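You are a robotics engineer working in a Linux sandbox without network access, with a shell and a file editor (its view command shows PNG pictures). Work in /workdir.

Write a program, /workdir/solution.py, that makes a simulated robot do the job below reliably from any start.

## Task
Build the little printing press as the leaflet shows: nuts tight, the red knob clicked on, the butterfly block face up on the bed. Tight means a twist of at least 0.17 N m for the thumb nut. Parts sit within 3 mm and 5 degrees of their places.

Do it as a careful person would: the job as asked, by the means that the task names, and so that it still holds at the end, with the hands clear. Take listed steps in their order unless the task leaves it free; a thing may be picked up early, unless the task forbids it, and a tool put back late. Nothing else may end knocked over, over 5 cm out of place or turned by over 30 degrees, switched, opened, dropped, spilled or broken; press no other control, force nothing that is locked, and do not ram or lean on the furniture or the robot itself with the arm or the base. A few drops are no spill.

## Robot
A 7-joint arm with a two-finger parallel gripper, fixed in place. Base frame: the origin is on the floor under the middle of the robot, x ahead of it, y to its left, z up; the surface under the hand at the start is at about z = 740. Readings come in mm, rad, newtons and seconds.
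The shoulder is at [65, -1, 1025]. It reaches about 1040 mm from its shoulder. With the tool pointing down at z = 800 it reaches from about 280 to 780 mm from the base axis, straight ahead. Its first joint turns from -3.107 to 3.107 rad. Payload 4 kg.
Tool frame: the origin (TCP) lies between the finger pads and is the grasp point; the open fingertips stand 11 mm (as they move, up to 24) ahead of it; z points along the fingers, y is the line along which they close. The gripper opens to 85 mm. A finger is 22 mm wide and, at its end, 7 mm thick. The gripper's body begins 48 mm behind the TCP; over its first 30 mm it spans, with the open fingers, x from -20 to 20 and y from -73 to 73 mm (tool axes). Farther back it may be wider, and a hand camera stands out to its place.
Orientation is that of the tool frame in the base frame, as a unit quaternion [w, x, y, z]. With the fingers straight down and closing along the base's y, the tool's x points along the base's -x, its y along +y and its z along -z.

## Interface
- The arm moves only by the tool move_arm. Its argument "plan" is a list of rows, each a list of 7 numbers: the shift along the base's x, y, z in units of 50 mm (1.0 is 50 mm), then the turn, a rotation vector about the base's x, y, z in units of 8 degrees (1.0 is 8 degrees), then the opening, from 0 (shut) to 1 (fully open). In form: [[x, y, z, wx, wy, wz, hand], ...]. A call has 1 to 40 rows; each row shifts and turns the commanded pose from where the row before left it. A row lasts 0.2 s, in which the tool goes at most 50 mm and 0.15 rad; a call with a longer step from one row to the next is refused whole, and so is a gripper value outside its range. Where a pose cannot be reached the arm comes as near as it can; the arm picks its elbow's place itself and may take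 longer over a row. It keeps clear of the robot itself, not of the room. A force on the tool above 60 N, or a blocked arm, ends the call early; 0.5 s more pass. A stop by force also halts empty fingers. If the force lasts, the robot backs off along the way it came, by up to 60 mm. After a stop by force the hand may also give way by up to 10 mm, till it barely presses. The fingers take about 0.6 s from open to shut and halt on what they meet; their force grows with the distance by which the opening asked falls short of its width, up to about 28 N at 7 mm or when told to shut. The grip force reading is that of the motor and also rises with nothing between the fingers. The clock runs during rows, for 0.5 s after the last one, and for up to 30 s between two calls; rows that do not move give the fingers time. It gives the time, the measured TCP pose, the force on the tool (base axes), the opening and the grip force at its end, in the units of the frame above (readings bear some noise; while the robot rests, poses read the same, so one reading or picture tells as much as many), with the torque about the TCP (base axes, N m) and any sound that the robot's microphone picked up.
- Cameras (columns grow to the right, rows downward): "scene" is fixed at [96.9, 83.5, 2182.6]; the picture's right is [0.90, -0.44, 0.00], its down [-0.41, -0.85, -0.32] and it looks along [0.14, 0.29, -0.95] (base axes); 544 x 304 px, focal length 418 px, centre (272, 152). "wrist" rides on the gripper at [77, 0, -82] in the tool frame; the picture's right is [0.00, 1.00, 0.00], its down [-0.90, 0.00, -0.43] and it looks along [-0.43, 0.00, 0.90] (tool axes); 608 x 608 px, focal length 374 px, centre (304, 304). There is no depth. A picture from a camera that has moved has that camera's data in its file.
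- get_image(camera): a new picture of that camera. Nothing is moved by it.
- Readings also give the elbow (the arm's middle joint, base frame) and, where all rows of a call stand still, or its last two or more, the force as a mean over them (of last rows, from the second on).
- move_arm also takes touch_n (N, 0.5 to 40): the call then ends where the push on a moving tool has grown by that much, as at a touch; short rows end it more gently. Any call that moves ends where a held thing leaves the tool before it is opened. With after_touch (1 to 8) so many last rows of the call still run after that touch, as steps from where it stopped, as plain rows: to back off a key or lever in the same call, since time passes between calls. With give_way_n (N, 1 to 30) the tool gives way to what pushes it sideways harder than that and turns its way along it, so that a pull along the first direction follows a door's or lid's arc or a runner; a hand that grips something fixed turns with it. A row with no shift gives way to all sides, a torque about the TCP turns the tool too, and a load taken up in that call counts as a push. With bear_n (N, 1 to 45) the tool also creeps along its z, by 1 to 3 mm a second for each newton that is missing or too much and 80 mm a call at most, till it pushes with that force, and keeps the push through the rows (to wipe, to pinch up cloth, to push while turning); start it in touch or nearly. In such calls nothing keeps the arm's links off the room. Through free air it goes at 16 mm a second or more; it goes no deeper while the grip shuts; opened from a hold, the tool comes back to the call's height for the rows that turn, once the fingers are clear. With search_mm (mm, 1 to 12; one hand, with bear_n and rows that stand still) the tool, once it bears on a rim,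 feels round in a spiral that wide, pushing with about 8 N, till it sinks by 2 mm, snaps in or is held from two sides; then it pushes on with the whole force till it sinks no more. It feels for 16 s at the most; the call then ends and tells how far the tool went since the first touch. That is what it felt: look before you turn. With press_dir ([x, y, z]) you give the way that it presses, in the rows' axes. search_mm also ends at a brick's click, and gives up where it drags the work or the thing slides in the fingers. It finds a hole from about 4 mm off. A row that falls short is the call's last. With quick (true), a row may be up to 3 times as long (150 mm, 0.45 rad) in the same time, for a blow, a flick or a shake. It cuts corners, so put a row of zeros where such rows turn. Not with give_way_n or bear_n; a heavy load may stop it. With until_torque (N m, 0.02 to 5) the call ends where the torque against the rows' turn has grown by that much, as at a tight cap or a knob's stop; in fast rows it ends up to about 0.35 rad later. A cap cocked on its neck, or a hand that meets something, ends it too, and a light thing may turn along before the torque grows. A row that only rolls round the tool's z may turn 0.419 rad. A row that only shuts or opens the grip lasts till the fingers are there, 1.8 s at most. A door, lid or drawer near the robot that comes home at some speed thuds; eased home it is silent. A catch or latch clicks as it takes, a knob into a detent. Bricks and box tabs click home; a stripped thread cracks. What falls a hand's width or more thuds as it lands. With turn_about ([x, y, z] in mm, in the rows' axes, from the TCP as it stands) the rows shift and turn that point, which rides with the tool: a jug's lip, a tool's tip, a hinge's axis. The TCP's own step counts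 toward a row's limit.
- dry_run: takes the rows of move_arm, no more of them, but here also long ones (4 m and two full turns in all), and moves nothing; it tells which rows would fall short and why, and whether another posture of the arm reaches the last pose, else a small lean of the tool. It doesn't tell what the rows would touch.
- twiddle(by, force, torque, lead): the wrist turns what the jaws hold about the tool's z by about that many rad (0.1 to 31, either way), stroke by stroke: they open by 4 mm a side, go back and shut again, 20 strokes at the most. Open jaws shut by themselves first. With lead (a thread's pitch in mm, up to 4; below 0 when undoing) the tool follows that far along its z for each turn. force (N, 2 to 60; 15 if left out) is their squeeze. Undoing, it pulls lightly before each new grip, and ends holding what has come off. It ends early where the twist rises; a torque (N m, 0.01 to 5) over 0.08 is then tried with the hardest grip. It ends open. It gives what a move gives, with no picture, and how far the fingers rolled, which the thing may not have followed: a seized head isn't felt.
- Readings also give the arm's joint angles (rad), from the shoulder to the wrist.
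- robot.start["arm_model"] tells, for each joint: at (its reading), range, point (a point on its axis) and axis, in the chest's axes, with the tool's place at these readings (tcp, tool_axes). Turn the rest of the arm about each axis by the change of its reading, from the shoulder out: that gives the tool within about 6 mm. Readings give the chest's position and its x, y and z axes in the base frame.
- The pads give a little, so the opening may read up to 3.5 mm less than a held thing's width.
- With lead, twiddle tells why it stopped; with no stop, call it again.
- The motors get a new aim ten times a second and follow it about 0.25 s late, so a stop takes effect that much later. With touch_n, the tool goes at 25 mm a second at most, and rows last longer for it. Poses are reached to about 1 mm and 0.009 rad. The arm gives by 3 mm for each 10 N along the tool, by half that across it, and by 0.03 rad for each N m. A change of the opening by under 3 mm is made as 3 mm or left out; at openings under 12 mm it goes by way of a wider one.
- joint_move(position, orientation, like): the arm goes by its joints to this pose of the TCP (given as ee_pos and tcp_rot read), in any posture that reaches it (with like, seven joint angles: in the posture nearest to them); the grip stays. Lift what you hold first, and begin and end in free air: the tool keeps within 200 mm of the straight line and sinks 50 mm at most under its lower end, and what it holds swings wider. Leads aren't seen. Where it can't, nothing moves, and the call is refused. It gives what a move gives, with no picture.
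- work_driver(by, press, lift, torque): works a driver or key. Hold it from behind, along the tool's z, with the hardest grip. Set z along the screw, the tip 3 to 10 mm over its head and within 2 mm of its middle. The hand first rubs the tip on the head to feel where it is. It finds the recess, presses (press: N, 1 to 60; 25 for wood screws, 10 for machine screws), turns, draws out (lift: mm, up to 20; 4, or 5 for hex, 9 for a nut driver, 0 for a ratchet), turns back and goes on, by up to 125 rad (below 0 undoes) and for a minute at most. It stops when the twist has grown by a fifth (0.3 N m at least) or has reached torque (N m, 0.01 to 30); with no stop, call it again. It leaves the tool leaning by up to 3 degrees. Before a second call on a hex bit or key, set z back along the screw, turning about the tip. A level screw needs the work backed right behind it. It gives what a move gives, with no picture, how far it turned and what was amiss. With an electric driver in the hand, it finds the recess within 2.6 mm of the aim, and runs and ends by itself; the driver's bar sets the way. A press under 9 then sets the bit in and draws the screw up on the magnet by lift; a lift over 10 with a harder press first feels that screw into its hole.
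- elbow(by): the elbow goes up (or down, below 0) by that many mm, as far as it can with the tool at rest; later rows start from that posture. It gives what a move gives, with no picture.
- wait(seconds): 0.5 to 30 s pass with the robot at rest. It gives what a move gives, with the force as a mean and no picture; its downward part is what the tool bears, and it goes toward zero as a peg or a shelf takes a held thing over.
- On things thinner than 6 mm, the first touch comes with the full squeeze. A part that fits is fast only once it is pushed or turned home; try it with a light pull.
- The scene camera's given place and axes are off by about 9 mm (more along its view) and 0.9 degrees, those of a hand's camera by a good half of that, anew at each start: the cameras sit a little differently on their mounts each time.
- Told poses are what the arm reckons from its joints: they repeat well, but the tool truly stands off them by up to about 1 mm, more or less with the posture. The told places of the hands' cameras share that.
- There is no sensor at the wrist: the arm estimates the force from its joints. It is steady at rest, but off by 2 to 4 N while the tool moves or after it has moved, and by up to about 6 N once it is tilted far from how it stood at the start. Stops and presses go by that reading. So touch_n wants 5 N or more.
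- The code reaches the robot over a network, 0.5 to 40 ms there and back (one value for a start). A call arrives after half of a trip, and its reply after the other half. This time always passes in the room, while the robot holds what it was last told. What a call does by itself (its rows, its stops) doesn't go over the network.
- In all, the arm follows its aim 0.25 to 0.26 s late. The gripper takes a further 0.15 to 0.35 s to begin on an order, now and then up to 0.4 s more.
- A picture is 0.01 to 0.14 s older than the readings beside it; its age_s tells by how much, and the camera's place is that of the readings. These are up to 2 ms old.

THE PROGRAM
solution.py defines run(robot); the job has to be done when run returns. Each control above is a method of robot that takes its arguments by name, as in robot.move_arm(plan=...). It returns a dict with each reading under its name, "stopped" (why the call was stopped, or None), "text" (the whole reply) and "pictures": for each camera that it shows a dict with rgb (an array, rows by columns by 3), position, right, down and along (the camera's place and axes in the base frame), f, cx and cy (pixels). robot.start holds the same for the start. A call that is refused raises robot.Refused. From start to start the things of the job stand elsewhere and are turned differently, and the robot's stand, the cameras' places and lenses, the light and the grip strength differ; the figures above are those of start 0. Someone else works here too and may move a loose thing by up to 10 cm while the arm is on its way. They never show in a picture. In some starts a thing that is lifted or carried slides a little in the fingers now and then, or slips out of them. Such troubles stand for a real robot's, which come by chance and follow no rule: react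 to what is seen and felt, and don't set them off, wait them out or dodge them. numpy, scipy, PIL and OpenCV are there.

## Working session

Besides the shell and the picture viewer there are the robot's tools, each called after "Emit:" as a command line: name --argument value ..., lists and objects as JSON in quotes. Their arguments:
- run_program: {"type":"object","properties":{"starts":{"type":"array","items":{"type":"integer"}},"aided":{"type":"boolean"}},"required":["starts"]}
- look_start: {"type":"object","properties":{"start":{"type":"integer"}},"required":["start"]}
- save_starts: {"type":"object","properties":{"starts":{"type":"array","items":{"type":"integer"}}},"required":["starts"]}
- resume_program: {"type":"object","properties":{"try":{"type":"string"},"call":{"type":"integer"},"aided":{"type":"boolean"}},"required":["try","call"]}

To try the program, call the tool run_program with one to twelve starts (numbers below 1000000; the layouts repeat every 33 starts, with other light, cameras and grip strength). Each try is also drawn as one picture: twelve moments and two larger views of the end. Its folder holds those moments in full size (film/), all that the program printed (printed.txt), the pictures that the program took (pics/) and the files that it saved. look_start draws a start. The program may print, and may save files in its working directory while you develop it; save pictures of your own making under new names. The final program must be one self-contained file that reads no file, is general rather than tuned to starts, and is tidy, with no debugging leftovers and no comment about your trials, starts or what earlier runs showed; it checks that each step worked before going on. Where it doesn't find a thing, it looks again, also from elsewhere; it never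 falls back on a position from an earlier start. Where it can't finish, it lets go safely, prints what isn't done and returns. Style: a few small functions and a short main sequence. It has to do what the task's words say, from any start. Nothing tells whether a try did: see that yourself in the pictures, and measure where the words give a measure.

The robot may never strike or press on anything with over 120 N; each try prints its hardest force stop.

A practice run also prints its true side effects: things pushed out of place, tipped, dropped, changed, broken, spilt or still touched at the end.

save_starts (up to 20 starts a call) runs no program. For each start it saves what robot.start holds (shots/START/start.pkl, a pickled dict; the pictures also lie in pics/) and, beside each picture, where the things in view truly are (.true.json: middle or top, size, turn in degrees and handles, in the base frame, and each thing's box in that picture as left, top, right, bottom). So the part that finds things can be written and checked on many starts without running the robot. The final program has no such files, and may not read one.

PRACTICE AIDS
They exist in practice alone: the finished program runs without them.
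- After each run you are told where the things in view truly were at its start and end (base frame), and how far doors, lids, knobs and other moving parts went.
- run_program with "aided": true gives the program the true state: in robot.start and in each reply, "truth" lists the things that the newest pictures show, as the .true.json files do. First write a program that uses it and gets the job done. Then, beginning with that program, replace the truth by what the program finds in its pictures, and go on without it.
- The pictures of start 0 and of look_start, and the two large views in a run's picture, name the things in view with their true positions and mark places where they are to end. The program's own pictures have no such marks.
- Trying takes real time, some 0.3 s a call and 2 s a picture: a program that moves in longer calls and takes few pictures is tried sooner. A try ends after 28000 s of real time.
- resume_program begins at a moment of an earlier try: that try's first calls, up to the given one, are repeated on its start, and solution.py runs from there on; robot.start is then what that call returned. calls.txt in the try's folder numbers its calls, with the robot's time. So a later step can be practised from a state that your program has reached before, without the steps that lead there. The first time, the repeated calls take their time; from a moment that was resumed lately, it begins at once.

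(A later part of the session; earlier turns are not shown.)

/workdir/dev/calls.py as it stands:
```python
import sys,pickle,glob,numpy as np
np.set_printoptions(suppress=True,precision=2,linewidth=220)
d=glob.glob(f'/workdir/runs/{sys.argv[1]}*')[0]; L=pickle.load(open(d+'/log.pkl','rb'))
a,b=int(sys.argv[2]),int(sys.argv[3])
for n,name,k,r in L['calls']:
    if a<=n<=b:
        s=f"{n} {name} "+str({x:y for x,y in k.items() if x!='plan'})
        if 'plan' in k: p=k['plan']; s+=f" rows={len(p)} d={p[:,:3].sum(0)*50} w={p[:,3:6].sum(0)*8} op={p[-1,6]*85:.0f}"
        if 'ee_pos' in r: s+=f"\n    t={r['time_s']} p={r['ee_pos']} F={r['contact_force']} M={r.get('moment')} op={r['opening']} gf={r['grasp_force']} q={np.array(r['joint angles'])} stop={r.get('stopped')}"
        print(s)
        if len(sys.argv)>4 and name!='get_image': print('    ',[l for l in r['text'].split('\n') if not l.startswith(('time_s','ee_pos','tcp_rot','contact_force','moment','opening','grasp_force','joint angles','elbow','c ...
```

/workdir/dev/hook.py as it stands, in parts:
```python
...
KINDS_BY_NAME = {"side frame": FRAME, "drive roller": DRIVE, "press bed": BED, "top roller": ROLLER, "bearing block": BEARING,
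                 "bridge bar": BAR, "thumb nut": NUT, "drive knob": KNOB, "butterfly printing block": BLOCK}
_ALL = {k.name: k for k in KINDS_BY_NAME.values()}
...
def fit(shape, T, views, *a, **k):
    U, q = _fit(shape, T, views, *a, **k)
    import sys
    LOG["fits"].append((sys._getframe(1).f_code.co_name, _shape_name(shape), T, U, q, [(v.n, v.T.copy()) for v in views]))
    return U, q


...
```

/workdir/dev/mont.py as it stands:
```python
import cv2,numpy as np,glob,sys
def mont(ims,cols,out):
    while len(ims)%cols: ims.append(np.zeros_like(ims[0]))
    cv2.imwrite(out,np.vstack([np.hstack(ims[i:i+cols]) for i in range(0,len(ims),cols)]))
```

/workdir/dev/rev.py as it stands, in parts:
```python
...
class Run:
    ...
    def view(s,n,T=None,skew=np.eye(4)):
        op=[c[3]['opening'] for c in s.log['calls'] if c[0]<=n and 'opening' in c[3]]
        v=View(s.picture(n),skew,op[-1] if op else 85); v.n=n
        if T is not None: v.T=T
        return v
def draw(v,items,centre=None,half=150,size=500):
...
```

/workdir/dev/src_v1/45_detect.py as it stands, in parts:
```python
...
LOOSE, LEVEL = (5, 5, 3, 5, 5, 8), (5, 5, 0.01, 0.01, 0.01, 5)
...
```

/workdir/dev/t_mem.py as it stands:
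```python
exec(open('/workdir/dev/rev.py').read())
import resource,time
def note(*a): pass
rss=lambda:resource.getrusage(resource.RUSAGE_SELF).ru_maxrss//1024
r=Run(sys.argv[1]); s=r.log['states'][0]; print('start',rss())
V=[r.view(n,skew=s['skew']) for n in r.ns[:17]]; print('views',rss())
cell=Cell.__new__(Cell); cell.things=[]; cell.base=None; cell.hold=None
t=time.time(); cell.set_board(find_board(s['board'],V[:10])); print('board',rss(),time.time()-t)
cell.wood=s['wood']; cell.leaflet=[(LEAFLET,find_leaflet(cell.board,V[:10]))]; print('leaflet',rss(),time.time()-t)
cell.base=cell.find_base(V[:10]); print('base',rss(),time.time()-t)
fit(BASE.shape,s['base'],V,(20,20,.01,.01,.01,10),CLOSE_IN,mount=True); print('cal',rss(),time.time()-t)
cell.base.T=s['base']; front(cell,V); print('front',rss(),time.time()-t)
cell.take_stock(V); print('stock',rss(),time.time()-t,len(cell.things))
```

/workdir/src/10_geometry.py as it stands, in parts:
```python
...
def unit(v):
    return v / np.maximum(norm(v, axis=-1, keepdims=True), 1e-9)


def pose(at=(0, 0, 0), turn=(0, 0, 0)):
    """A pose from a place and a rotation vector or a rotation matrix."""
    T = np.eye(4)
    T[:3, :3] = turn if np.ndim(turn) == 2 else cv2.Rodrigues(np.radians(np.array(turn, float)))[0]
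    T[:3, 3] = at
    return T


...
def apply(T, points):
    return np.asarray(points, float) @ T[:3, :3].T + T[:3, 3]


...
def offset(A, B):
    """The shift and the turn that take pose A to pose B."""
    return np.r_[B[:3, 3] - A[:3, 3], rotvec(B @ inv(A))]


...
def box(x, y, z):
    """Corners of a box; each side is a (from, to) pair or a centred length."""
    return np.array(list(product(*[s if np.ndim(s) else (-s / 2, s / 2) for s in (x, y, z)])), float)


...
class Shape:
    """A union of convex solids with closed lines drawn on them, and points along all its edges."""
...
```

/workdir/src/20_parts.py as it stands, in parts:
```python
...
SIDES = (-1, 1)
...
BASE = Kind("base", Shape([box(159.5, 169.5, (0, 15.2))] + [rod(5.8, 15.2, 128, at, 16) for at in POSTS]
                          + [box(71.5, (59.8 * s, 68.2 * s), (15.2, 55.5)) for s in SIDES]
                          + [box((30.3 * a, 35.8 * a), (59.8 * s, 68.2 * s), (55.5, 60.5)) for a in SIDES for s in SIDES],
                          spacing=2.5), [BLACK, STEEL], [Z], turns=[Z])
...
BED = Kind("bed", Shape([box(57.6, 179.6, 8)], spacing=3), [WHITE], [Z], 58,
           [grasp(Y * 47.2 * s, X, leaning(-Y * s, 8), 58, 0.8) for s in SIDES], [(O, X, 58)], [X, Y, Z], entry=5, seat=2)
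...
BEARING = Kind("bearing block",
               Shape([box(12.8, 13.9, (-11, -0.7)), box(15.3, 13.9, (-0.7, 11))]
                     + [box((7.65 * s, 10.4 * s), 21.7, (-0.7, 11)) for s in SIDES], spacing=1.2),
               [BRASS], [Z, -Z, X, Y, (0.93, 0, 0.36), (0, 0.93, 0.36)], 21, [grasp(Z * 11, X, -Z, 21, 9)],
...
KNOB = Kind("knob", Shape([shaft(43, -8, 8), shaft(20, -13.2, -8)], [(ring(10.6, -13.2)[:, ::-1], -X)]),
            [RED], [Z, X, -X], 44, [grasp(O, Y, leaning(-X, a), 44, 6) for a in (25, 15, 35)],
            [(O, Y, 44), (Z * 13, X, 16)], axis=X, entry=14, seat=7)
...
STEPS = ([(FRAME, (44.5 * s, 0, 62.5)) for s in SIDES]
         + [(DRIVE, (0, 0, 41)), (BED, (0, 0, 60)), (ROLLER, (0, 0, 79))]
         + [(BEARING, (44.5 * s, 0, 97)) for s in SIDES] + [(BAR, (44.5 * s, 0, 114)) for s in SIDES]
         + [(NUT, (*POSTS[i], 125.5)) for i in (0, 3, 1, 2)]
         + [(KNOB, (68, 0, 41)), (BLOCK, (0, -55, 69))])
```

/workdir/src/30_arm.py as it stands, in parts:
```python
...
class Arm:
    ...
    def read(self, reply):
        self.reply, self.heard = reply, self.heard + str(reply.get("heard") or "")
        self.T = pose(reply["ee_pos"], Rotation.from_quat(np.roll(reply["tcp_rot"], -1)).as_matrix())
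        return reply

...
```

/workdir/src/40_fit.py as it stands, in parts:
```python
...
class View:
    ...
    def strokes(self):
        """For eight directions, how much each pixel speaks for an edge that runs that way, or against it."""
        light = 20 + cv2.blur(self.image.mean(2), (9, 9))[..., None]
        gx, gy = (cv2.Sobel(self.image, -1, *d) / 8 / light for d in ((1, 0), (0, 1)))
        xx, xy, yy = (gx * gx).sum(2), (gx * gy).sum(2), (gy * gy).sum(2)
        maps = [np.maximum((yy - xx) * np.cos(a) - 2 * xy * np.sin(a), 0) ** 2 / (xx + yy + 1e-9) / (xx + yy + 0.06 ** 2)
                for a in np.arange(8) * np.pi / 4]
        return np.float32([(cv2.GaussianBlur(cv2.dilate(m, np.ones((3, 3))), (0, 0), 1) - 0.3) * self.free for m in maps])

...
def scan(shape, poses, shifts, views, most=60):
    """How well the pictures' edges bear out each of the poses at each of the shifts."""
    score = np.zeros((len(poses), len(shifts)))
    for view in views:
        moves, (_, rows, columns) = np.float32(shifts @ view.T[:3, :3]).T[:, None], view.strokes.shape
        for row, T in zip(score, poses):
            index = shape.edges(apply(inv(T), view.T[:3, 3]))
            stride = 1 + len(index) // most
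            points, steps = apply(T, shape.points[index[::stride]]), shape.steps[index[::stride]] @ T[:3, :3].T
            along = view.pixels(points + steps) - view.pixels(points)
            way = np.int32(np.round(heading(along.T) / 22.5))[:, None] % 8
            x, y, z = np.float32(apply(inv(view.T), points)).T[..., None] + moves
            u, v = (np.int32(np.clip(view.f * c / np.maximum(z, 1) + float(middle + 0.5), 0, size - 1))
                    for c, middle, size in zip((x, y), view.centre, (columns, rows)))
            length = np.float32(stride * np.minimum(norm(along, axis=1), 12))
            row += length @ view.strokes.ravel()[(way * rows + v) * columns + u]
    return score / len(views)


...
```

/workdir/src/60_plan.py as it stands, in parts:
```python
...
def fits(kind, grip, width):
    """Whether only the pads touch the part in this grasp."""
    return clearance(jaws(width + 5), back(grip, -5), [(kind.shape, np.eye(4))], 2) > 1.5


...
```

```bash
cd /workdir && cat > dev/end.py <<'EOF'
"""true offsets of the parts from their places, from an aided log"""
import sys,pickle,glob,numpy as np
np.set_printoptions(suppress=True,precision=1,linewidth=200)
PL={'side frame':[(s*44.5,0,811.5) for s in(-1,1)],'bearing block':[(s*44.5,0,846) for s in(-1,1)],'bridge bar':[(s*44.5,0,863) for s in(-1,1)],
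    'drive roller':[(7,0,790)],'top roller':[(0,0,828)],'press bed':[(0,0,809)],'butterfly printing block':[(0,-55,818)],'drive knob':[(65.4,0,790)],
    'thumb nut':[(a*44.5,b*25,874.5) for a in(-1,1) for b in(-1,1)]}
def series(name):
    L=pickle.load(open(glob.glob(f'/workdir/runs/{name}*')[0]+'/log.pkl','rb')); base=None
    for n,ts in L['truth']:
        base=next((t for t in ts or [] if t['name']=='press base'),base)
        if not base: continue
        a=np.radians(base['yaw']); R=np.array([[np.cos(a),np.sin(a),0],[-np.sin(a),np.cos(a),0],[0,0,1]])
        for t in ts or []:
            if t['name'] in PL:
                p=R@(np.array(t['centre'])-(*base['centre'][:2],0)); i=np.argmin([np.linalg.norm(p-q) for q in PL[t['name']]]); d=p-PL[t['name']][i]
                if np.linalg.norm(d)<12: yield n,t['name'],i,d,(t['yaw']-base['yaw']+45)%90-45
if __name__=='__main__':
  for name in sys.argv[1:]:
    last={}; bed=[]
    for n,k,i,d,yaw in series(name):
        last[k,i]=(d,yaw)
        if k=='press bed' and (not bed or abs(bed[-1][1]-d[1])>.25): bed.append((n,round(float(d[1]),1)))
    print(name,'bed y',bed); print('   '+' '.join(f"{k.split()[-1]}{d}{'' if 'nut' in k else round(y)}" for (k,i),(d,y) in last.items()))
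EOF
python dev/end.py 023_start170 023_start171 023_start172 023_start178; python - <<'EOF'
import pickle
L=pickle.load(open('/workdir/runs/023_start170/log.pkl','rb')); print(L['truth'][-1][1][:2])
EOF
python dev/calls.py 023_start170 463 467 t | cut -c1-330; python dev/calls.py 023_start171 152 154 | cut -c1-250
```

```text
023_start170 bed y [(131, 1.4), (132, 2.2), (445, 1.6)]
   frame[ 0.5 -0.4 -0.5]-1 frame[ 1.   0.5 -0.5]0 roller[ 0.2 -0.7  0. ]0 bed[1.3 1.6 0. ]-1 roller[ 0.8 -0.6  0. ]0 block[ 0.5 -0.4  0. ]-1 block[ 0.3 -0.3  0. ]0 bar[ 0.5 -0.4  0. ]0 bar[-0.5  0.4  0. ]-1 nut[ 0.2  0.4 -0.5] nut[ 1.3 -0.3 -0.5] nut[ 0.6  0.2 -0.5] nut[ 0.8 -0.1 -0.5] knob[ 0.  -0.2  0. ]0 block[0.8 0.3 0. ]0
023_start171 bed y [(219, -1.4), (220, -2.2), (221, -1.4), (292, -2.2)]
   frame[ 0.3 -0.3 -0.5]0 frame[ 0.3 -0.5 -0.5]-1 roller[-0.6 -0.1  0. ]0 bed[ 0.4 -2.2  0. ]0 roller[ 1.4 -0.2  0. ]-1 block[-0.3  0.5  0. ]0 block[ 0.3 -0.5  0. ]-1 bar[ 0.3 -0.3  0. ]0 bar[0.5 0.9 0. ]0 nut[ 0.8 -0.3 -0.5] nut[ 0.6  0.1 -0.5] nut[ 0.6  0.3 -0.5] nut[ 0.8 -0.5 -0.5] knob[-0.6 -0.1  0. ]-1 block[1.1 0.  0. ]0
023_start172 bed y [(140, 0.8)]
   frame[-0.2 -0.4 -0.5]0 frame[ 0.2  0.4 -0.5]0 roller[-0.6  0.3  0. ]0 bed[-0.7  0.8  0. ]0 roller[0. 0. 0.]0 block[-0.2 -0.4  0. ]0 block[0.2 0.4 0. ]0 bar[-0.2 -0.4  0. ]0 bar[-0.6 -0.2  0. ]0 nut[ 0.2 -0.3 -0.5] nut[-0.2  0.3 -0.5] nut[ 0.2  0.1 -0.5] nut[ 0.6  0.6 -0.5] knob[-0.2 -0.3  0. ]0 block[0.5 1.1 0. ]1
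023_start178 bed y [(132, -1.4)]
   frame[-0.8  0.  -0.5]1 frame[-0.7 -0.  -0.5]0 roller[-0.6 -0.7  0. ]-1 bed[-0.  -1.4  0. ]0 roller[0. 0. 0.]0 block[-0.8  0.   0. ]1 block[-0.7 -0.   0. ]0 bar[-0.  -0.7  0. ]0 bar[-0.7 -0.   0. ]0 nut[-0.8 -0.5 -0.5] nut[ 0.  -0.3 -0.5] nut[-0.  -0.3 -0.5] nut[-0.7 -0.5 -0.5] knob[-0.3 -1.4  0. ]-1 block[-0.7  0.6  0. ]-1
[{'name': 'press base', 'centre': [269.0, 394.0, 813.0], 'size': [160.0, 170.0, 129.0], 'yaw': 129.0, 'tilt': 0, 'foot_top_z': [749.0, 878.0]}, {'name': 'side frame', 'centre': [297.0, 360.0, 811.0], 'size': [24.0, 72.0, 93.0], 'yaw': 128.0, 'tilt': 0, 'foot_top_z': [765.0, 858.0]}]
463 move_arm {} rows=1 d=[ 0.    0.01 -2.98] w=[0.   0.   0.03] op=37
    t=1380.6 p=[6.2, 629.0, 818.5] F=[-0.9, -0.1, 3.0] M=[0.04, -0.12, -0.03] op=37.7 gf=0.1 q=[ 1.61  0.98 -0.11  1.04  0.1   1.13  0.12] stop=None
     ["joints allow a turn about the tool's z of: [3.665, -3.316]"]
464 move_arm {'touch_n': 8} rows=2 d=[ -0.     0.01 -42.  ] w=[0. 0. 0.] op=37
    t=1383.0 p=[6.4, 629.1, 776.6] F=[0.0, 0.3, 0.5] M=[-0.12, 0.12, -0.02] op=37.7 gf=0.0 q=[ 1.61  1.03 -0.11  1.07  0.11  1.05  0.11] stop=None
     ["joints allow a turn about the tool's z of: [3.665, -3.316]"]
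465 move_arm {} rows=3 d=[0. 0. 0.] w=[0. 0. 0.] op=0
    t=1384.8 p=[6.3, 629.1, 776.5] F=[0.0, 0.2, 0.6] M=[-0.09, 0.1, -0.05] op=22.8 gf=41.9 q=[ 1.61  1.03 -0.11  1.07  0.11  1.05  0.11] stop=None
     ['mean force: [-0.06, 0.18, 0.68]', "joints allow a turn about the tool's z of: [3.665, -3.316]"]
466 move_arm {} rows=3 d=[ 0.  0. 25.] w=[-0.  0. -0.] op=0
    t=1386.1 p=[6.1, 629.2, 802.1] F=[0.7, -1.3, 0.2] M=[0.09, 0.13, -0.01] op=22.8 gf=42.3 q=[ 1.61  1.   -0.11  1.05  0.11  1.1   0.11] stop=None
     ["joints allow a turn about the tool's z of: [3.665, -3.316]"]
467 move_arm {} rows=4 d=[  0.     0.   122.72] w=[-0. -0. -0.] op=0
    t=1387.7 p=[6.5, 629.2, 924.6] F=[0.0, -0.2, 1.1] M=[0.01, 0.02, 0.09] op=0.0 gf=33.6 q=[ 1.6   0.88 -0.13  0.89  0.1   1.38  0.12] stop=stopped in row 4: the held thing left the tool; the commanded pose is now the measured one
     ["joints allow a turn about the tool's z of: [3.491, -3.142]", 'stopped in row 4: the held thing left the tool; the commanded pose is now the measured one']
152 move_arm {} rows=3 d=[0. 0. 0.] w=[0. 0. 0.] op=0
    t=336.4 p=[193.0, 523.7, 770.7] F=[-0.4, -1.3, 3.5] M=[0.03, -0.2, 0.17] op=58.0 gf=38.0 q=[ 1.29  0.92  0.03  1.35 -0.12  0.99 -0.5 ] stop=None
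153 move_arm {} rows=3 d=[ 0.  0. 25.] w=[0. 0. 0.] op=0
    t=337.7 p=[192.5, 524.4, 796.0] F=[0.8, -1.8, -1.7] M=[0.12, -0.13, -0.17] op=58.0 gf=37.8 q=[ 1.3   0.88  0.03  1.34 -0.11  1.04 -0.51] stop=None
154 move_arm {} rows=4 d=[  0.     0.   126.83] w=[-0.  0. -0.] op=0
    t=339.1 p=[192.3, 524.0, 906.8] F=[0.2, 0.6, 0.8] M=[-0.2, 0.06, -0.09] op=0.0 gf=15.2 q=[ 1.29  0.74  0.03  1.22 -0.1   1.29 -0.54] stop=stopped in row 4: the held thing left the tool; the commanded pose is now the measured one
```

```bash
cd /workdir && cat > dev/t_slide.py <<'EOF'
exec(open('/workdir/dev/rev.py').read())
NAME={k.name:n for n,k in KINDS_BY_NAME.items()}
def tool_of(r,n):
    c=[c[3] for c in r.log['calls'] if c[0]<=n and 'ee_pos' in c[3]][-1]
    return pose(c['ee_pos'],Rotation.from_quat(np.roll(c['tcp_rot'],-1)).as_matrix())
def true_near(r,n,name,p):
    ts=[t for m,tt in r.log['truth'] if m==n for t in tt if t['name']==NAME[name]]
    return min(ts,key=lambda t:norm(t['centre']-p),default=None)
def centre(kind,T): return apply(T,(kind.shape.low+kind.shape.high)/2)
np.set_printoptions(precision=1)
if __name__=='__main__':
  for name in sys.argv[1:]:
    r=Run(name); print(name)
    for i,f in enumerate(r.fits):
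        if f[0]=='see_held':
            n=f[5][0][0]; k=_ALL[f[1]]; tool=tool_of(r,n); g=r.fits[i+1]; t=true_near(r,n,f[1],f[2][:3,3])
            if t is None: continue
            d=lambda T:(tool[:3,:3].T@(t['centre']-centre(k,T)))[[0,2]]
            print(' ',n,f"{f[1][:10]:10s} true-prior",d(f[2]),'tilt',t['tilt'],f' err kept {-d(f[3])} q{f[4]:.2f} | slid {-d(g[3])} q{g[4]:.2f}','SLID'*(g[4]>f[4]+.1))
EOF
OMP_NUM_THREADS=1 python dev/t_slide.py 023_start170 023_start171 023_start172 023_start178
```

```text
023_start170
  48 side frame true-prior [0.3 0.2] tilt 0  err kept [-0.6 -0.2] q0.73 | slid [-0.7 -0. ] q0.74 
  68 side frame true-prior [1.7 0.1] tilt 0  err kept [-1.3 -0.1] q0.65 | slid [-1.5  0.1] q0.66 
  89 drive roll true-prior [ 0.5 -0.7] tilt 90  err kept [-1.   0.7] q0.43 | slid [0.2 0.1] q0.48 
  109 drive roll true-prior [-0.3  0.4] tilt 90  err kept [-0.  -0.4] q0.58 | slid [ 0.7 -1.2] q0.64 
  130 bed        true-prior [-0.2 -0.2] tilt 0  err kept [-0.9  0.2] q0.61 | slid [-0.3 -0.7] q0.75 SLID
  151 top roller true-prior [ 0.8 -0.2] tilt 90  err kept [-0.8  0.2] q0.58 | slid [ 0.1 -1. ] q0.67 
  176 bearing bl true-prior [1.1 1.9] tilt 0  err kept [ 1.5 -1.9] q0.52 | slid [-2.3  2.6] q0.71 SLID
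  200 bearing bl true-prior [-0.7 -1.8] tilt 101  err kept [0.5 1.8] q0.50 | slid [-2.5  4. ] q0.50 
  260 bearing bl true-prior [0.8 0.3] tilt 9  err kept [ 0.1 -0.3] q0.58 | slid [-2.2  3.5] q0.72 SLID
  284 bearing bl true-prior [ 0.9 -0.9] tilt 5  err kept [-1.2  0.9] q0.50 | slid [-3.1  3.5] q0.55 
  310 bridge bar true-prior [-0.4  0.3] tilt 0  err kept [ 0.  -0.3] q0.73 | slid [-0.2  0. ] q0.74 
  334 bridge bar true-prior [ 0.1 -0.1] tilt 0  err kept [-0.6  0.1] q0.77 | slid [-0.9  0.5] q0.79 
  357 bridge bar true-prior [ 1.1 -0.3] tilt 0  err kept [-0.9  0.3] q0.68 | slid [-0.6 -0.2] q0.68 
  382 thumb nut  true-prior [1.  0.2] tilt 0  err kept [-1.3 -0.2] q0.68 | slid [-0.4 -1.1] q0.70 
  411 thumb nut  true-prior [ 0.8 -0.2] tilt 0  err kept [-1.1  0.2] q0.67 | slid [-0.5 -0.6] q0.71 
  440 thumb nut  true-prior [-0.6 -0.9] tilt 0  err kept [-0.7  0.9] q0.63 | slid [ 0.4 -0.4] q0.70 
  505 thumb nut  true-prior [ 1.5 -0.3] tilt 0  err kept [-1.2  0.3] q0.66 | slid [-0.1 -0.8] q0.70 
  540 knob       true-prior [0.  1.2] tilt 90  err kept [-0.2 -1.2] q0.51 | slid [ 0.  -1.1] q0.62 SLID
  566 butterfly  true-prior [ 0.6 -0.4] tilt 0  err kept [-0.9  0.4] q0.62 | slid [-0.3 -0.3] q0.65 
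023_start171
  50 side frame true-prior [-0.4  0.1] tilt 0  err kept [ 0.3 -0.1] q0.64 | slid [-0.4  1. ] q0.84 SLID
  69 side frame true-prior [ 1.6 -0.3] tilt 0  err kept [-1.1  0.3] q0.72 | slid [-1.5  1. ] q0.79 
  93 side frame true-prior [ 1.  -0.3] tilt 0  err kept [-1.2  0.3] q0.76 | slid [-1.7  1.2] q0.85 
  116 drive roll true-prior [-0.3 -1.2] tilt 90  err kept [-0.3  1.2] q0.58 | slid [ 0.5 -0.1] q0.65 
  136 drive roll true-prior [-0.6  0.4] tilt 90  err kept [ 0.6 -0.4] q0.72 | slid [ 1.1 -0.5] q0.68 
  218 bed        true-prior [ 0.9 -0.8] tilt 0  err kept [-0.8  0.8] q0.83 | slid [-0.7  0.7] q0.83 
  239 top roller true-prior [ 1.9 -0.2] tilt 90  err kept [-1.6  0.2] q0.62 | slid [-0.6 -1.3] q0.76 SLID
  264 bearing bl true-prior [1.4 0.5] tilt 0  err kept [-0.4 -0.5] q0.71 | slid [-2.6  2.1] q0.79 
  289 bearing bl true-prior [1.  2.5] tilt 0  err kept [ 0.5 -2.5] q0.51 | slid [-3.4  2.7] q0.79 SLID
  315 bridge bar true-prior [-0.2  0.5] tilt 0  err kept [-0.9 -0.5] q0.80 | slid [-1.6  0.4] q0.91 SLID
  338 bridge bar true-prior [ 1.  -0.3] tilt 1  err kept [-0.8  0.3] q0.75 | slid [-0.7 -0. ] q0.76 
  361 bridge bar true-prior [ 1.8 -0.3] tilt 0  err kept [-1.3  0.3] q0.77 | slid [-1.2  0. ] q0.78 
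  386 thumb nut  true-prior [ 1.8 -0.1] tilt 0  err kept [-1.2  0.1] q0.76 | slid [-1.3  0.3] q0.76 
  415 thumb nut  true-prior [ 0.7 -0.5] tilt 0  err kept [-0.5  0.5] q0.74 | slid [-0.6  0.6] q0.74 
  445 thumb nut  true-prior [-0.5  0.1] tilt 31  err kept [ 0.6 -0.1] q0.80 | slid [0.  0.7] q0.83 
  468 thumb nut  true-prior [ 1.3 -0.6] tilt 0  err kept [-1.   0.6] q0.74 | slid [-0.7  0.4] q0.74 
  497 thumb nut  true-prior [ 0.9 -0.7] tilt 0  err kept [-1.   0.7] q0.78 | slid [-0.9  0.5] q0.78 
  531 knob       true-prior [ 0.9 -1.6] tilt 90  err kept [-1.   1.6] q0.62 | slid [ 0.4 -0.7] q0.76 SLID
  559 butterfly  true-prior [ 1.7 -0.4] tilt 0  err kept [-1.2  0.5] q0.70 | slid [-1.7  1.2] q0.72 
023_start172
  52 side frame true-prior [-0.8 -0.1] tilt 1  err kept [0.5 0.1] q0.72 | slid [-0.1  0.8] q0.77 
  75 side frame true-prior [-0.5 -0.2] tilt 0  err kept [-0.   0.2] q0.74 | slid [-0.7  0.8] q0.76 
  98 drive roll true-prior [-0.  -0.9] tilt 90  err kept [-0.4  0.9] q0.59 | slid [ 0.4 -0.6] q0.70 SLID
  118 drive roll true-prior [0.2 0.3] tilt 90  err kept [-0.3 -0.3] q0.74 | slid [ 0.2 -0.9] q0.77 
  139 bed        true-prior [-0.5 -0. ] tilt 0  err kept [-0.4 -0. ] q0.80 | slid [-0.3 -0.5] q0.84 
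  160 top roller true-prior [0.9 0.1] tilt 90  err kept [-0.3 -0.1] q0.71 | slid [ 0.5 -1.1] q0.80 
  185 bearing bl true-prior [ 0.8 -0.5] tilt 0  err kept [-1.2  0.5] q0.73 | slid [-3.3  3. ] q0.81 
  210 bearing bl true-prior [0.3 0.3] tilt 0  err kept [-0.2 -0.3] q0.69 | slid [-2.5  2.5] q0.76 
  234 bearing bl true-prior [ 0.5 -0.2] tilt 0  err kept [-0.6  0.2] q0.69 | slid [-2.9  2.9] q0.78 
  258 bridge bar true-prior [ 0.4 -0.5] tilt 0  err kept [-0.5  0.5] q0.81 | slid [-0.1 -0. ] q0.83 
  281 bridge bar true-prior [-0.3  0.1] tilt 0  err kept [-0.2 -0.1] q0.82 | slid [-0.  -0.4] q0.82 
  306 thumb nut  true-prior [-0.6  0.3] tilt 0  err kept [-0.1 -0.3] q0.81 | slid [ 0.  -0.4] q0.81 
  335 thumb nut  true-prior [0.1 0.1] tilt 0  err kept [-0.2 -0.1] q0.75 | slid [-0.1 -0.3] q0.75 
  364 thumb nut  true-prior [-0.3 -0.1] tilt 0  err kept [0.  0.1] q0.83 | slid [ 0.2 -0.1] q0.83 
  394 thumb nut  true-prior [0.1 0.4] tilt 13  err kept [-0.3 -0.4] q0.85 | slid [-0.5 -0.2] q0.86 
  417 thumb nut  true-prior [ 0.1 -0. ] tilt 0  err kept [-0.2  0. ] q0.74 | slid [-0.1 -0. ] q0.74 
  452 knob       true-prior [1.2 0.8] tilt 88  err kept [-0.6 -0.8] q0.61 | slid [ 0.2 -2.1] q0.73 SLID
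  478 butterfly  true-prior [-0.   0.1] tilt 0  err kept [-0.  -0.1] q0.72 | slid [-0.5  0.6] q0.74 
023_start178
  49 side frame true-prior [0.4 0.1] tilt 0  err kept [ 0.6 -0.1] q0.71 | slid [0.4 0.3] q0.74 
  69 side frame true-prior [0.4 0.1] tilt 0  err kept [-0.  -0.1] q0.70 | slid [-0.5  0.6] q0.74 
  90 drive roll true-prior [-0.3 -0.5] tilt 90  err kept [0.2 0.5] q0.61 | slid [ 1.  -0.8] q0.70 
  110 drive roll true-prior [-0.3 -0.2] tilt 90  err kept [0.3 0.2] q0.70 | slid [ 1.5 -0.7] q0.70 
  131 bed        true-prior [0.2 0.8] tilt 0  err kept [ 0.2 -0.8] q0.84 | slid [ 0.2 -1.1] q0.86 
  152 top roller true-prior [-0.1 -0.6] tilt 90  err kept [-0.2  0.6] q0.64 | slid [ 1.  -1.2] q0.79 SLID
  249 bearing bl true-prior [-1.   0.1] tilt 14  err kept [ 0.3 -0.1] q0.71 | slid [-1.6  2.4] q0.75 
  273 bearing bl true-prior [ 0.8 -0.4] tilt 0  err kept [-0.   0.4] q0.69 | slid [-2.2  3.1] q0.78 
  298 bearing bl true-prior [-0.4 -0.4] tilt 0  err kept [0.5 0.4] q0.69 | slid [-1.5  2.8] q0.79 SLID
  327 bridge bar true-prior [-0.1 -0.1] tilt 90  err kept [0.6 0.1] q0.89 | slid [0.4 0.4] q0.91 
  351 bridge bar true-prior [ 0.5 -0.3] tilt 150  err kept [-1.   0.3] q0.84 | slid [-1.3  0.6] q0.86 
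  375 bridge bar true-prior [ 0.5 -0.1] tilt 179  err kept [-0.1  0.1] q0.78 | slid [ 0.2 -0.5] q0.80 
  399 bridge bar true-prior [-0.3 -0.3] tilt 12  err kept [0.2 0.3] q0.56 | slid [0.1 0.4] q0.83 SLID
  422 bridge bar true-prior [-0.1  0.3] tilt 0  err kept [-0.1 -0.3] q0.74 | slid [ 0.4 -1.2] q0.74 
  445 thumb nut  true-prior [-0.1  0.1] tilt 0  err kept [ 0.1 -0.1] q0.79 | slid [-0.1  0.1] q0.80 
  474 thumb nut  true-prior [-0.3  0.4] tilt 0  err kept [ 0.6 -0.4] q0.74 | slid [ 0.7 -0.4] q0.74 
  504 thumb nut  true-prior [ 0.3 -0.7] tilt 8  err kept [-0.5  0.7] q0.85 | slid [ 0. -0.] q0.86 
  527 thumb nut  true-prior [ 0.  -0.3] tilt 0  err kept [-0.1  0.3] q0.79 | slid [ 0.2 -0. ] q0.80 
  556 thumb nut  true-prior [0.2 2.3] tilt 0  err kept [ 0.9 -2.3] q0.68 | slid [-0.4 -0.3] q0.79 SLID
  590 knob       true-prior [ 2.1 -2.5] tilt 90  err kept [-3.5  2.5] q0.49 | slid [-0.3 -0.6] q0.74 SLID
  616 butterfly  true-prior [-0.8 -0.2] tilt 0  err kept [0.2 0.2] q0.68 | slid [-0.4  1. ] q0.72 
```

```bash
cd /workdir && cat > dev/t_bear.py <<'EOF'
exec(open('/workdir/dev/t_slide.py').read().split("if __name__")[0])
data=[]
for name in ['023_start170','023_start171','023_start172','023_start178']:
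    r=Run(name)
    for i,f in enumerate(r.fits):
        if f[1]!='bearing block' or f[0] not in('see_held','levelled','take','check'): continue
        if f[0]=='see_held' and (name[-3:],f[5][0][0]) in(('170',176),('171',289),('170',200)): continue
        V=[r.view(n,T) for n,T in f[5]]
        data.append((f[0],f[3],V))
def model(p):
    cx,cy,fo,fi,fy,z0,z1,z2,gx=p
    return Shape([box(2*cx,2*cy,(z0,z1)),box(2*fi,2*gx,(z1,z2))]+[box((fi*s,fo*s),2*fy,(z1,z2)) for s in SIDES],spacing=1.2)
def score(p):
    s=model(p); q={}
    for what,T,V in data:
        U,k=fit(s,T,V,(1,1,.02,.2,.2,1) if what!='see_held' else (1,1,.02,.2,.2,.2),(1.5,1,1))
        q.setdefault(what,[]).append(k)
    return {k:round(np.mean(v),3) for k,v in q.items()}
p=np.array([6.4,6.95,10.4,7.65,10.85,-11,-.7,11,6.95]); best=score(p); print(len(data),best)
for step in(.3,.3,.15):
    for i in range(len(p)):
        for s in(-1,1):
            q=p.copy(); q[i]+=s*step; k=score(q)
            if sum(k.values())>sum(best.values()): p,best=q,k; break
    print(np.round(p,2).tolist(),best)
s=model(p)
for what,T,V in data:
    if what=='see_held':
        U,k=fit(s,T,V,(3,.3,3,.2,3,.2),(3,2,1.5,1,1),frame=V[0].tool); print(V[0].tool[:3,:3].T@offset(T,U)[:3],round(k,2),end=' ')
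ims=[draw(V[0],[(s,T)],T[:3,3],55,400) for what,T,V in data if what=='see_held'][:6]+[draw(V[0],[(s,T)],T[:3,3],55,400) for what,T,V in data if what=='take'][3:6]
mont(ims,3,'pics/a.png')
EOF
time OMP_NUM_THREADS=1 python dev/t_bear.py
```

```text
43 {'levelled': np.float64(0.681), 'take': np.float64(0.677), 'check': np.float64(0.73), 'see_held': np.float64(0.668)}
[6.7, 6.95, 10.1, 7.65, 10.85, -10.7, -1.0, 10.7, 6.95] {'levelled': np.float64(0.679), 'take': np.float64(0.671), 'check': np.float64(0.731), 'see_held': np.float64(0.751)}
[6.7, 6.95, 10.1, 7.65, 10.85, -10.4, -1.3, 10.7, 6.95] {'levelled': np.float64(0.68), 'take': np.float64(0.678), 'check': np.float64(0.734), 'see_held': np.float64(0.761)}
[6.55, 6.95, 10.25, 7.65, 10.7, -10.25, -1.3, 10.7, 6.95] {'levelled': np.float64(0.687), 'take': np.float64(0.703), 'check': np.float64(0.743), 'see_held': np.float64(0.749)}
[-1.3  0.1  2.3] 0.75 [-0.7  0.1  1.1] 0.58 [-1.3  0.1  1.5] 0.83 [-0.7 -0.1  0.7] 0.83 [-0.8 -0.   0.9] 0.8 [-0.8  0.1  0.7] 0.8 [-0.3 -0.2  0.3] 0.78 [-0.9  0.   0.9] 0.82 [-0.7 -0.1  0.8] 0.81 
real	0m13.854s
user	0m13.468s
sys	0m0.291s
```

View /workdir/pics/a.png

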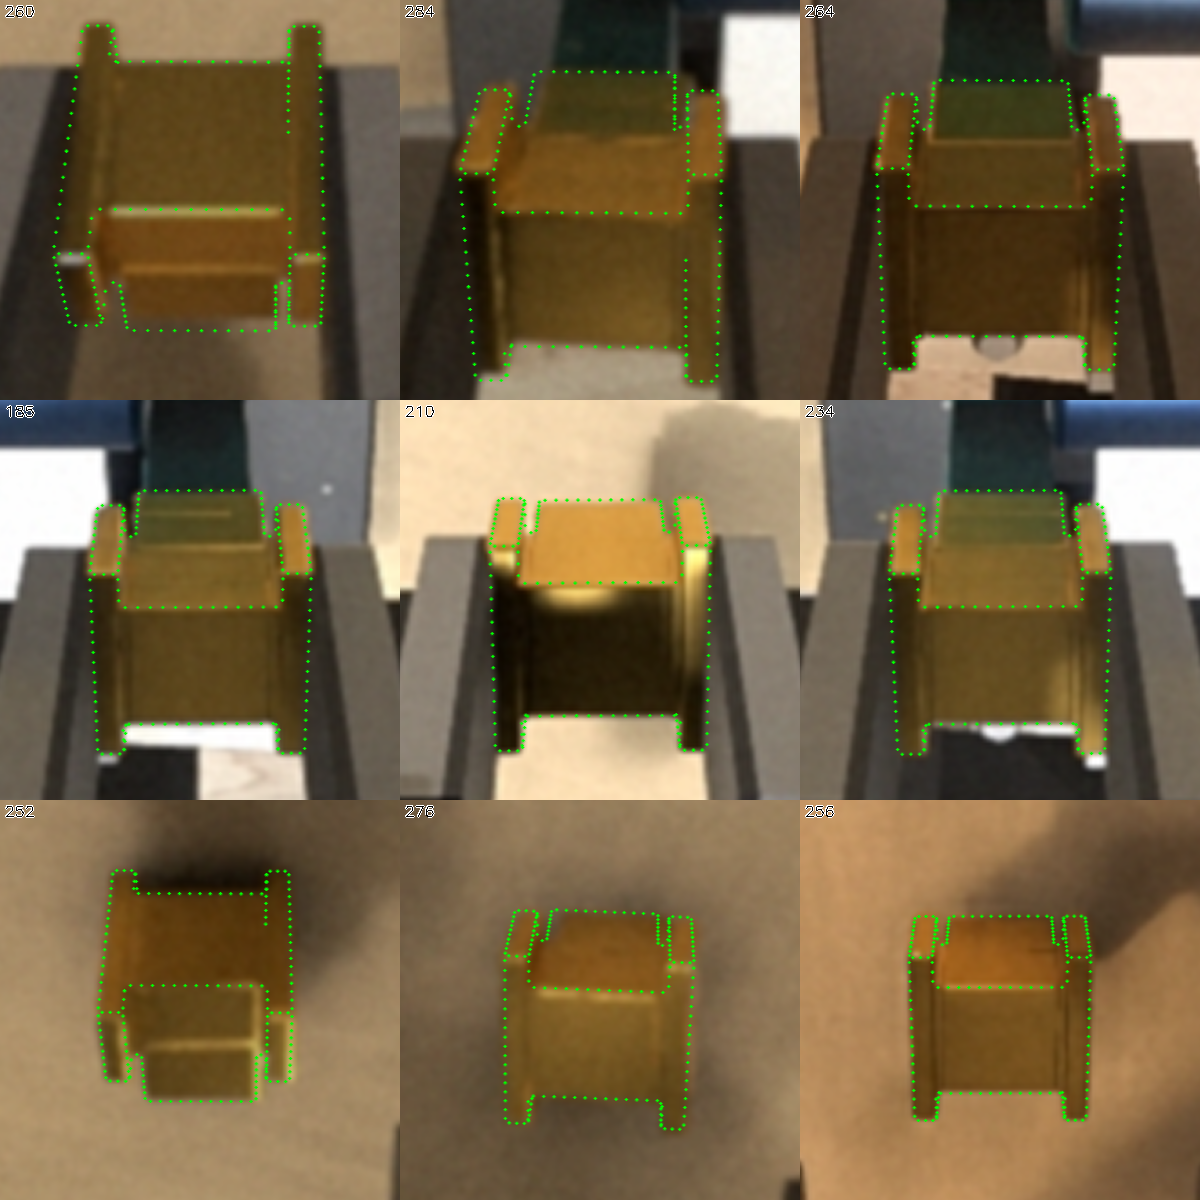

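```bash
cd /workdir && python - <<'EOF'
import re
s=open('src/20_parts.py').read()
s=s.replace("""               Shape([box(12.8, 13.9, (-11, -0.7)), box(15.3, 13.9, (-0.7, 11))]
                     + [box((7.65 * s, 10.4 * s), 21.7, (-0.7, 11)) for s in SIDES], spacing=1.2),""",
"""               Shape([box(13, 13.9, (-10.7, -1.2)), box(15.3, 13.9, (-1.2, 10.7))]
                     + [box((7.65 * s, 10.15 * s), 21.4, (-1.2, 10.7)) for s in SIDES], spacing=1.2),""")
open('src/20_parts.py','w').write(s)
s=open('src/40_fit.py').read()
s=s.replace("""        return np.float32([(cv2.GaussianBlur(cv2.dilate(m, np.ones((3, 3))), (0, 0), 1) - 0.3) * self.free for m in maps])""",
"""        maps = (cv2.GaussianBlur(cv2.dilate(m, np.ones((3, 3))), (0, 0), 1) - 0.3 for m in maps)
        return np.array([np.int8(np.rint(100 * m) * self.free) for m in maps])""")
s=s.replace("""        maps = [np.maximum((yy - xx) * np.cos(a) - 2 * xy * np.sin(a), 0) ** 2 / (xx + yy + 1e-9) / (xx + yy + 0.06 ** 2)
                for a in np.arange(8) * np.pi / 4]""","""        maps = (np.maximum((yy - xx) * np.cos(a) - 2 * xy * np.sin(a), 0) ** 2 / (xx + yy + 1e-9) / (xx + yy + 0.06 ** 2)
                for a in np.arange(8, dtype=np.float32) * np.pi / 4)""")
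s=s.replace("how much each pixel speaks for an edge that runs that way, or against it.","how much (in percent) each pixel speaks for or against an edge that runs that way.")
s=s.replace("    return score / len(views)","    return score / (100 * len(views))")
open('src/40_fit.py','w').write(s)
EOF
OMP_NUM_THREADS=1 python dev/t_mem.py 023_start170
cat > dev/t_bed.py <<'EOF'
exec(open('/workdir/dev/t_slide.py').read().split("if __name__")[0])
for name in ['023_start170','023_start171','023_start172','023_start178']:
    r=Run(name); print(name,[n for n in r.log['notes'] if 'END bed' in n or 'SEATED bed' in n])
    st=[s for s in r.log['states'] if s['step']==4][0]
    others=[(_ALL[k].shape,T) for k,T,p in st['things'] if p is not None and k!='bed']; place=[p for k,T,p in st['things'] if k=='bed'][0]
    f=[f for f in r.fits if f[0]=='check' and f[1]=='bed'][-1]; n,T=f[5][0]; v=r.view(n,T); B0=st['base']
    for foc in (None,0,-70,70):
        B,q=fit(BASE.shape,B0,[v],(4,4,.02,.01,.01,.5),covers=others+[(BED.shape,B0@place)],focus=None if foc is None else apply(B0,(0,foc,60)))
        U,k=fit(BED.shape,B@place,[v],LEVEL,covers=others+[(BASE.shape,B)])
        print('  focus',foc,'cam y',apply(inv(B),v.T[:3,3]).round(),offset(place,inv(B)@U)[[0,1,5]],round(q,2),round(k,2))
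EOF
OMP_NUM_THREADS=1 python dev/t_bed.py
```

```text
start 99
views 187
board 238 1.852435827255249
leaflet 247 7.4011969566345215
base 247 11.591799259185791
cal 247 12.775938272476196
front 247 12.951313972473145
stock 271 45.56364107131958 15
023_start170 ['135 t267 SEATED bed [ 0.2 -0.1  1.  -0.2  0.1 -0.1] 0.88 1.4', '578 t1742 END bed [ 0.4  1.7  0.9 -0.1  0.5 -0.2] 0.81']
  focus None cam y [  -7. -139.  181.] [ 0.1  0.5 -0. ] 0.69 0.73
  focus 0 cam y [  -7. -139.  181.] [0.1 0.5 0. ] 0.66 0.73
  focus -70 cam y [  -7. -139.  181.] [0.2 0.5 0. ] 0.59 0.73
  focus 70 cam y [  -7. -139.  181.] [0.1 0.5 0. ] 0.65 0.73
023_start171 ['223 t481 SEATED bed [-0.2 -0.7 -0.1  0.  -0.3  0. ] 0.92 0.7', '571 t1748 END bed [-0.3 -1.8 -0.3  0.1 -0.2 -0.2] 0.83']
  focus None cam y [ -0. 140. 190.] [-0.1 -0.6 -0. ] 0.68 0.92
  focus 0 cam y [ -0. 140. 190.] [-0.1 -0.7 -0. ] 0.66 0.92
  focus -70 cam y [ -0. 140. 190.] [-0.1 -0.7  0. ] 0.73 0.92
  focus 70 cam y [  0. 140. 190.] [-0.  -0.7 -0.1] 0.55 0.92
023_start172 ['144 t307 SEATED bed [-0.3 -0.9  0.9 -0.1  0.1  0.1] 0.92 1.4', '490 t1619 END bed [-0.3  0.6  0.7  0.2 -0.1  0. ] 0.68']
  focus None cam y [   0. -152.  200.] [-0.3 -0.4  0.1] 0.74 0.85
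  focus 0 cam y [   0. -152.  200.] [-0.3 -0.4  0.1] 0.72 0.85
  focus -70 cam y [   0. -152.  200.] [-0.4 -0.4  0.1] 0.62 0.85
  focus 70 cam y [   0. -152.  200.] [-0.2 -0.4  0.1] 0.77 0.85
023_start178 ['136 t272 SEATED bed [ 0.1 -0.3  0.4  0.1 -0.3  0.1] 0.91 0.7', '628 t1817 END bed [ 0.3 -1.4  0.  -0.1 -0.5  0.2] 0.83']
  focus None cam y [ -1. 143. 195.] [ 0.1 -0.4  0.1] 0.73 0.9
  focus 0 cam y [ -1. 143. 195.] [ 0.1 -0.5  0.1] 0.71 0.9
  focus -70 cam y [ -1. 143. 195.] [ 0.1 -0.6  0.1] 0.8 0.9
  focus 70 cam y [ -1. 143. 195.] [ 0.1 -0.5  0.2] 0.58 0.9
```

```bash
cd /workdir && cat > dev/t_sb.py <<'EOF'
exec(open('/workdir/dev/t_slide.py').read().split("if __name__")[0])
from collections import defaultdict
R=defaultdict(list)
for name in sys.argv[1:]:
    r=Run(name); B0=r.log['states'][0]['base']
    for i,f in enumerate(r.fits):
        if f[0]!='see_base': continue
        n,T=f[5][0]; v=r.view(n,T); st=[s for s in r.log['states'] if s['n']<n][-1]
        others=[(_ALL[k].shape,f[2]@p) for k,U,p in st['things'] if p is not None]
        held=r.fits[i-2][0]=='see_held' and r.fits[i-2][5][0][0]==n
        g=r.fits[i-2] if held else r.fits[i+1]; others.append((SH[g[1]],g[3]))
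        kind,at=STEPS[st['step']]; site=apply(B0,at)+(Z*(kind.entry+kind.shape.low[2])*(kind is not KNOB) if held else 0)
        d=unit((site-v.T[:3,3])*(1,1,0)); row=[]
        for sz in (.02,1,3):
            B,q=fit(BASE.shape,B0,[v],(4,4,sz,.01,.01,.5),covers=others,focus=site)
            e=apply(B@inv(B0),site)-site; row+=[e@d,e[2]]
        R[kind.name,held].append(row)
np.set_printoptions(precision=2)
for k,v in R.items(): print(f"{k[0][:12]:12s} {k[1]:1d}",np.mean(v,0),np.std(v,0))
EOF
OMP_NUM_THREADS=1 python dev/t_sb.py 023_start170 023_start171 023_start172 023_start178
```

```text
side frame   1 [ 0.33 -0.    0.33 -0.1   0.32 -0.28] [0.3  0.   0.3  0.07 0.32 0.2 ]
side frame   0 [ 0.34 -0.    0.41 -0.34  0.44 -0.46] [0.3  0.   0.33 0.09 0.34 0.15]
drive roller 1 [-0.17 -0.   -0.15 -0.19 -0.14 -0.26] [0.22 0.   0.22 0.11 0.22 0.15]
drive roller 0 [-0.17  0.   -0.18  0.14 -0.18  0.16] [0.12 0.   0.11 0.12 0.11 0.13]
bed          1 [ 1.24 -0.    1.25 -0.05  1.25 -0.06] [0.11 0.   0.13 0.15 0.14 0.19]
bed          0 [ 1.22 -0.    1.25 -0.08  1.26 -0.11] [0.11 0.   0.07 0.18 0.06 0.23]
top roller   1 [-0.15 -0.   -0.15 -0.06 -0.15 -0.1 ] [0.15 0.   0.15 0.09 0.15 0.14]
top roller   0 [-0.32 -0.   -0.32 -0.07 -0.32 -0.11] [0.05 0.   0.05 0.08 0.04 0.11]
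bearing bloc 1 [-0.14 -0.   -0.11 -0.09 -0.1  -0.14] [0.12 0.   0.16 0.2  0.18 0.29]
bearing bloc 0 [-0.04 -0.   -0.02 -0.05  0.01 -0.04] [0.14 0.   0.18 0.2  0.2  0.28]
bridge bar   1 [-0.08  0.    0.01  0.04 -0.01  0.11] [0.13 0.   0.22 0.13 0.17 0.3 ]
bridge bar   0 [-0.24 -0.   -0.19 -0.16 -0.16 -0.22] [0.17 0.   0.18 0.13 0.2  0.19]
thumb nut    1 [0.49 0.   0.52 0.13 0.32 0.62] [0.84 0.   0.74 0.26 0.53 0.99]
thumb nut    0 [-0.19 -0.   -0.15 -0.06 -0.13 -0.16] [0.18 0.   0.22 0.08 0.24 0.2 ]
knob         1 [0.85 0.   0.61 0.16 0.58 0.18] [0.4  0.   0.69 0.26 0.77 0.31]
knob         0 [1.67 0.   1.44 0.21 1.24 0.39] [0.78 0.   0.88 0.16 0.99 0.25]
butterfly bl 1 [ 0.45 -0.    0.46 -0.01  0.46 -0.02] [0.55 0.   0.57 0.19 0.6  0.28]
butterfly bl 0 [ 0.41 -0.    0.42 -0.01  0.43 -0.02] [0.45 0.   0.52 0.18 0.56 0.31]
```

```bash
cd /workdir && cat > dev/v3.py <<'EOF'
exec(open('/workdir/dev/t_slide.py').read().split("if __name__")[0])
ims=[]
for name,n in (('023_start171',223),('023_start171',539)):
    r=Run(name); B0=r.log['states'][0]['base']; f=[f for f in r.fits if f[0]=='see_base' and f[5][0][0]==n][0]
    v=r.view(n,f[5][0][1]); st=[s for s in r.log['states'] if s['n']>n][0]
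    others=[(_ALL[k].shape,B0@p) for k,U,p in st['things'] if p is not None]
    im=draw(v,[(BASE.shape,B0)]+others,None,304,760); ims.append(im)
mont(ims,2,'pics/a.png')
EOF
OMP_NUM_THREADS=1 python dev/v3.py
```

```text
Traceback (most recent call last):
  File "/workdir/dev/v3.py", line 5, in <module>
    v=r.view(n,f[5][0][1]); st=[s for s in r.log['states'] if s['n']>n][0]
                               ~~~~~~~~~~~~~~~~~~~~~~~~~~~~~~~~~~~~~~~~^^^
IndexError: list index out of range
```

View /workdir/pics/a.png

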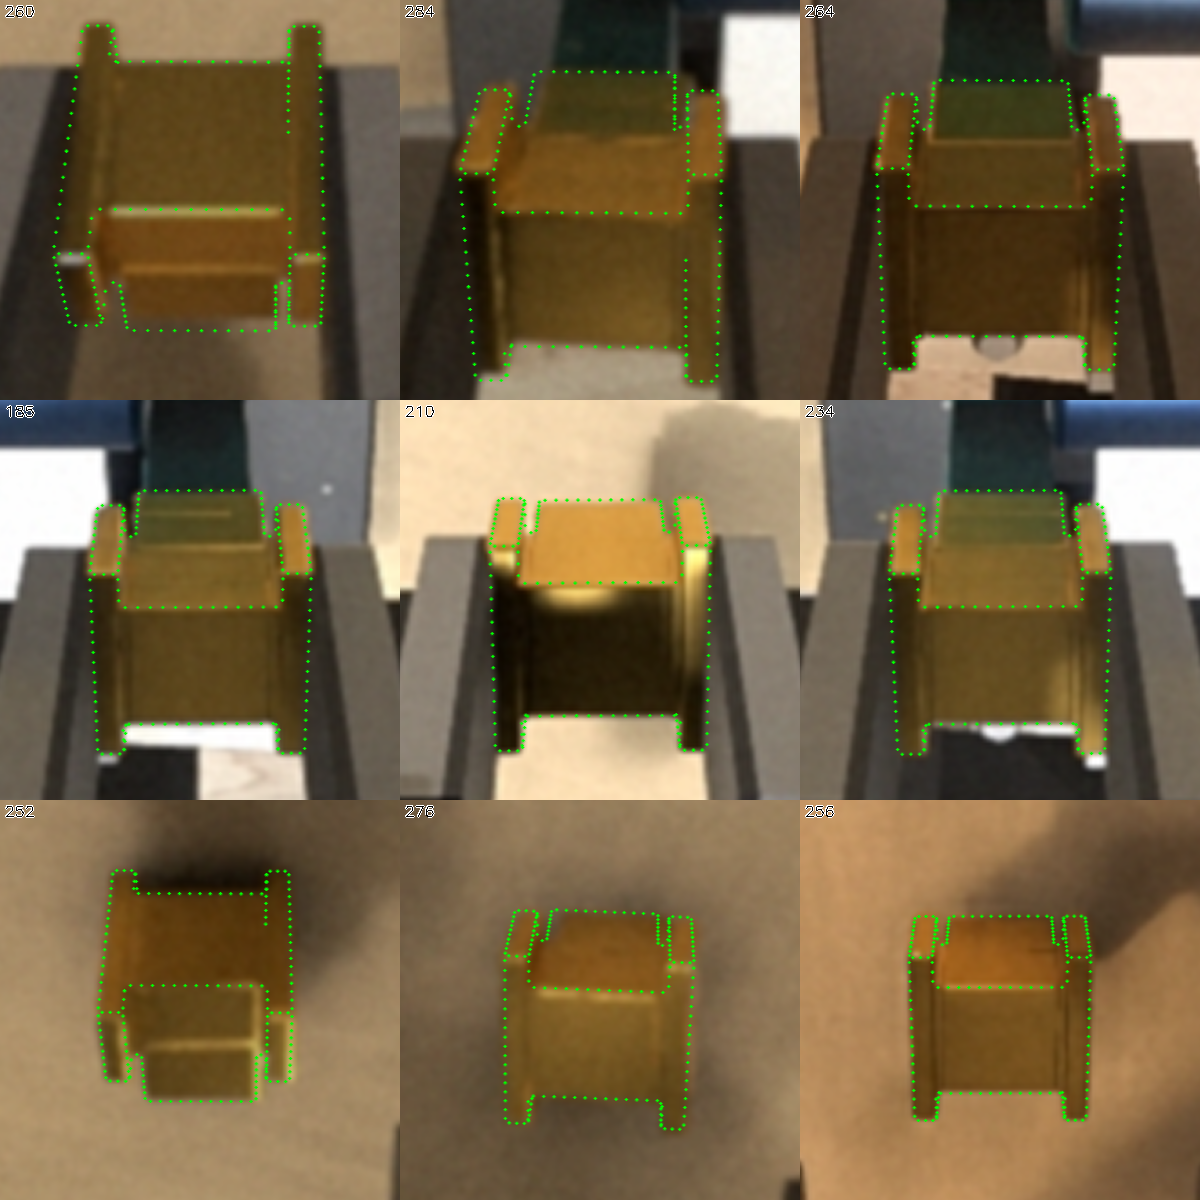

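```bash
cd /workdir && sed -i "s/if s\['n'\]>n\]/if s['n']>=n]/" dev/v3.py && OMP_NUM_THREADS=1 python dev/v3.py && echo ok
```

```text
ok
```

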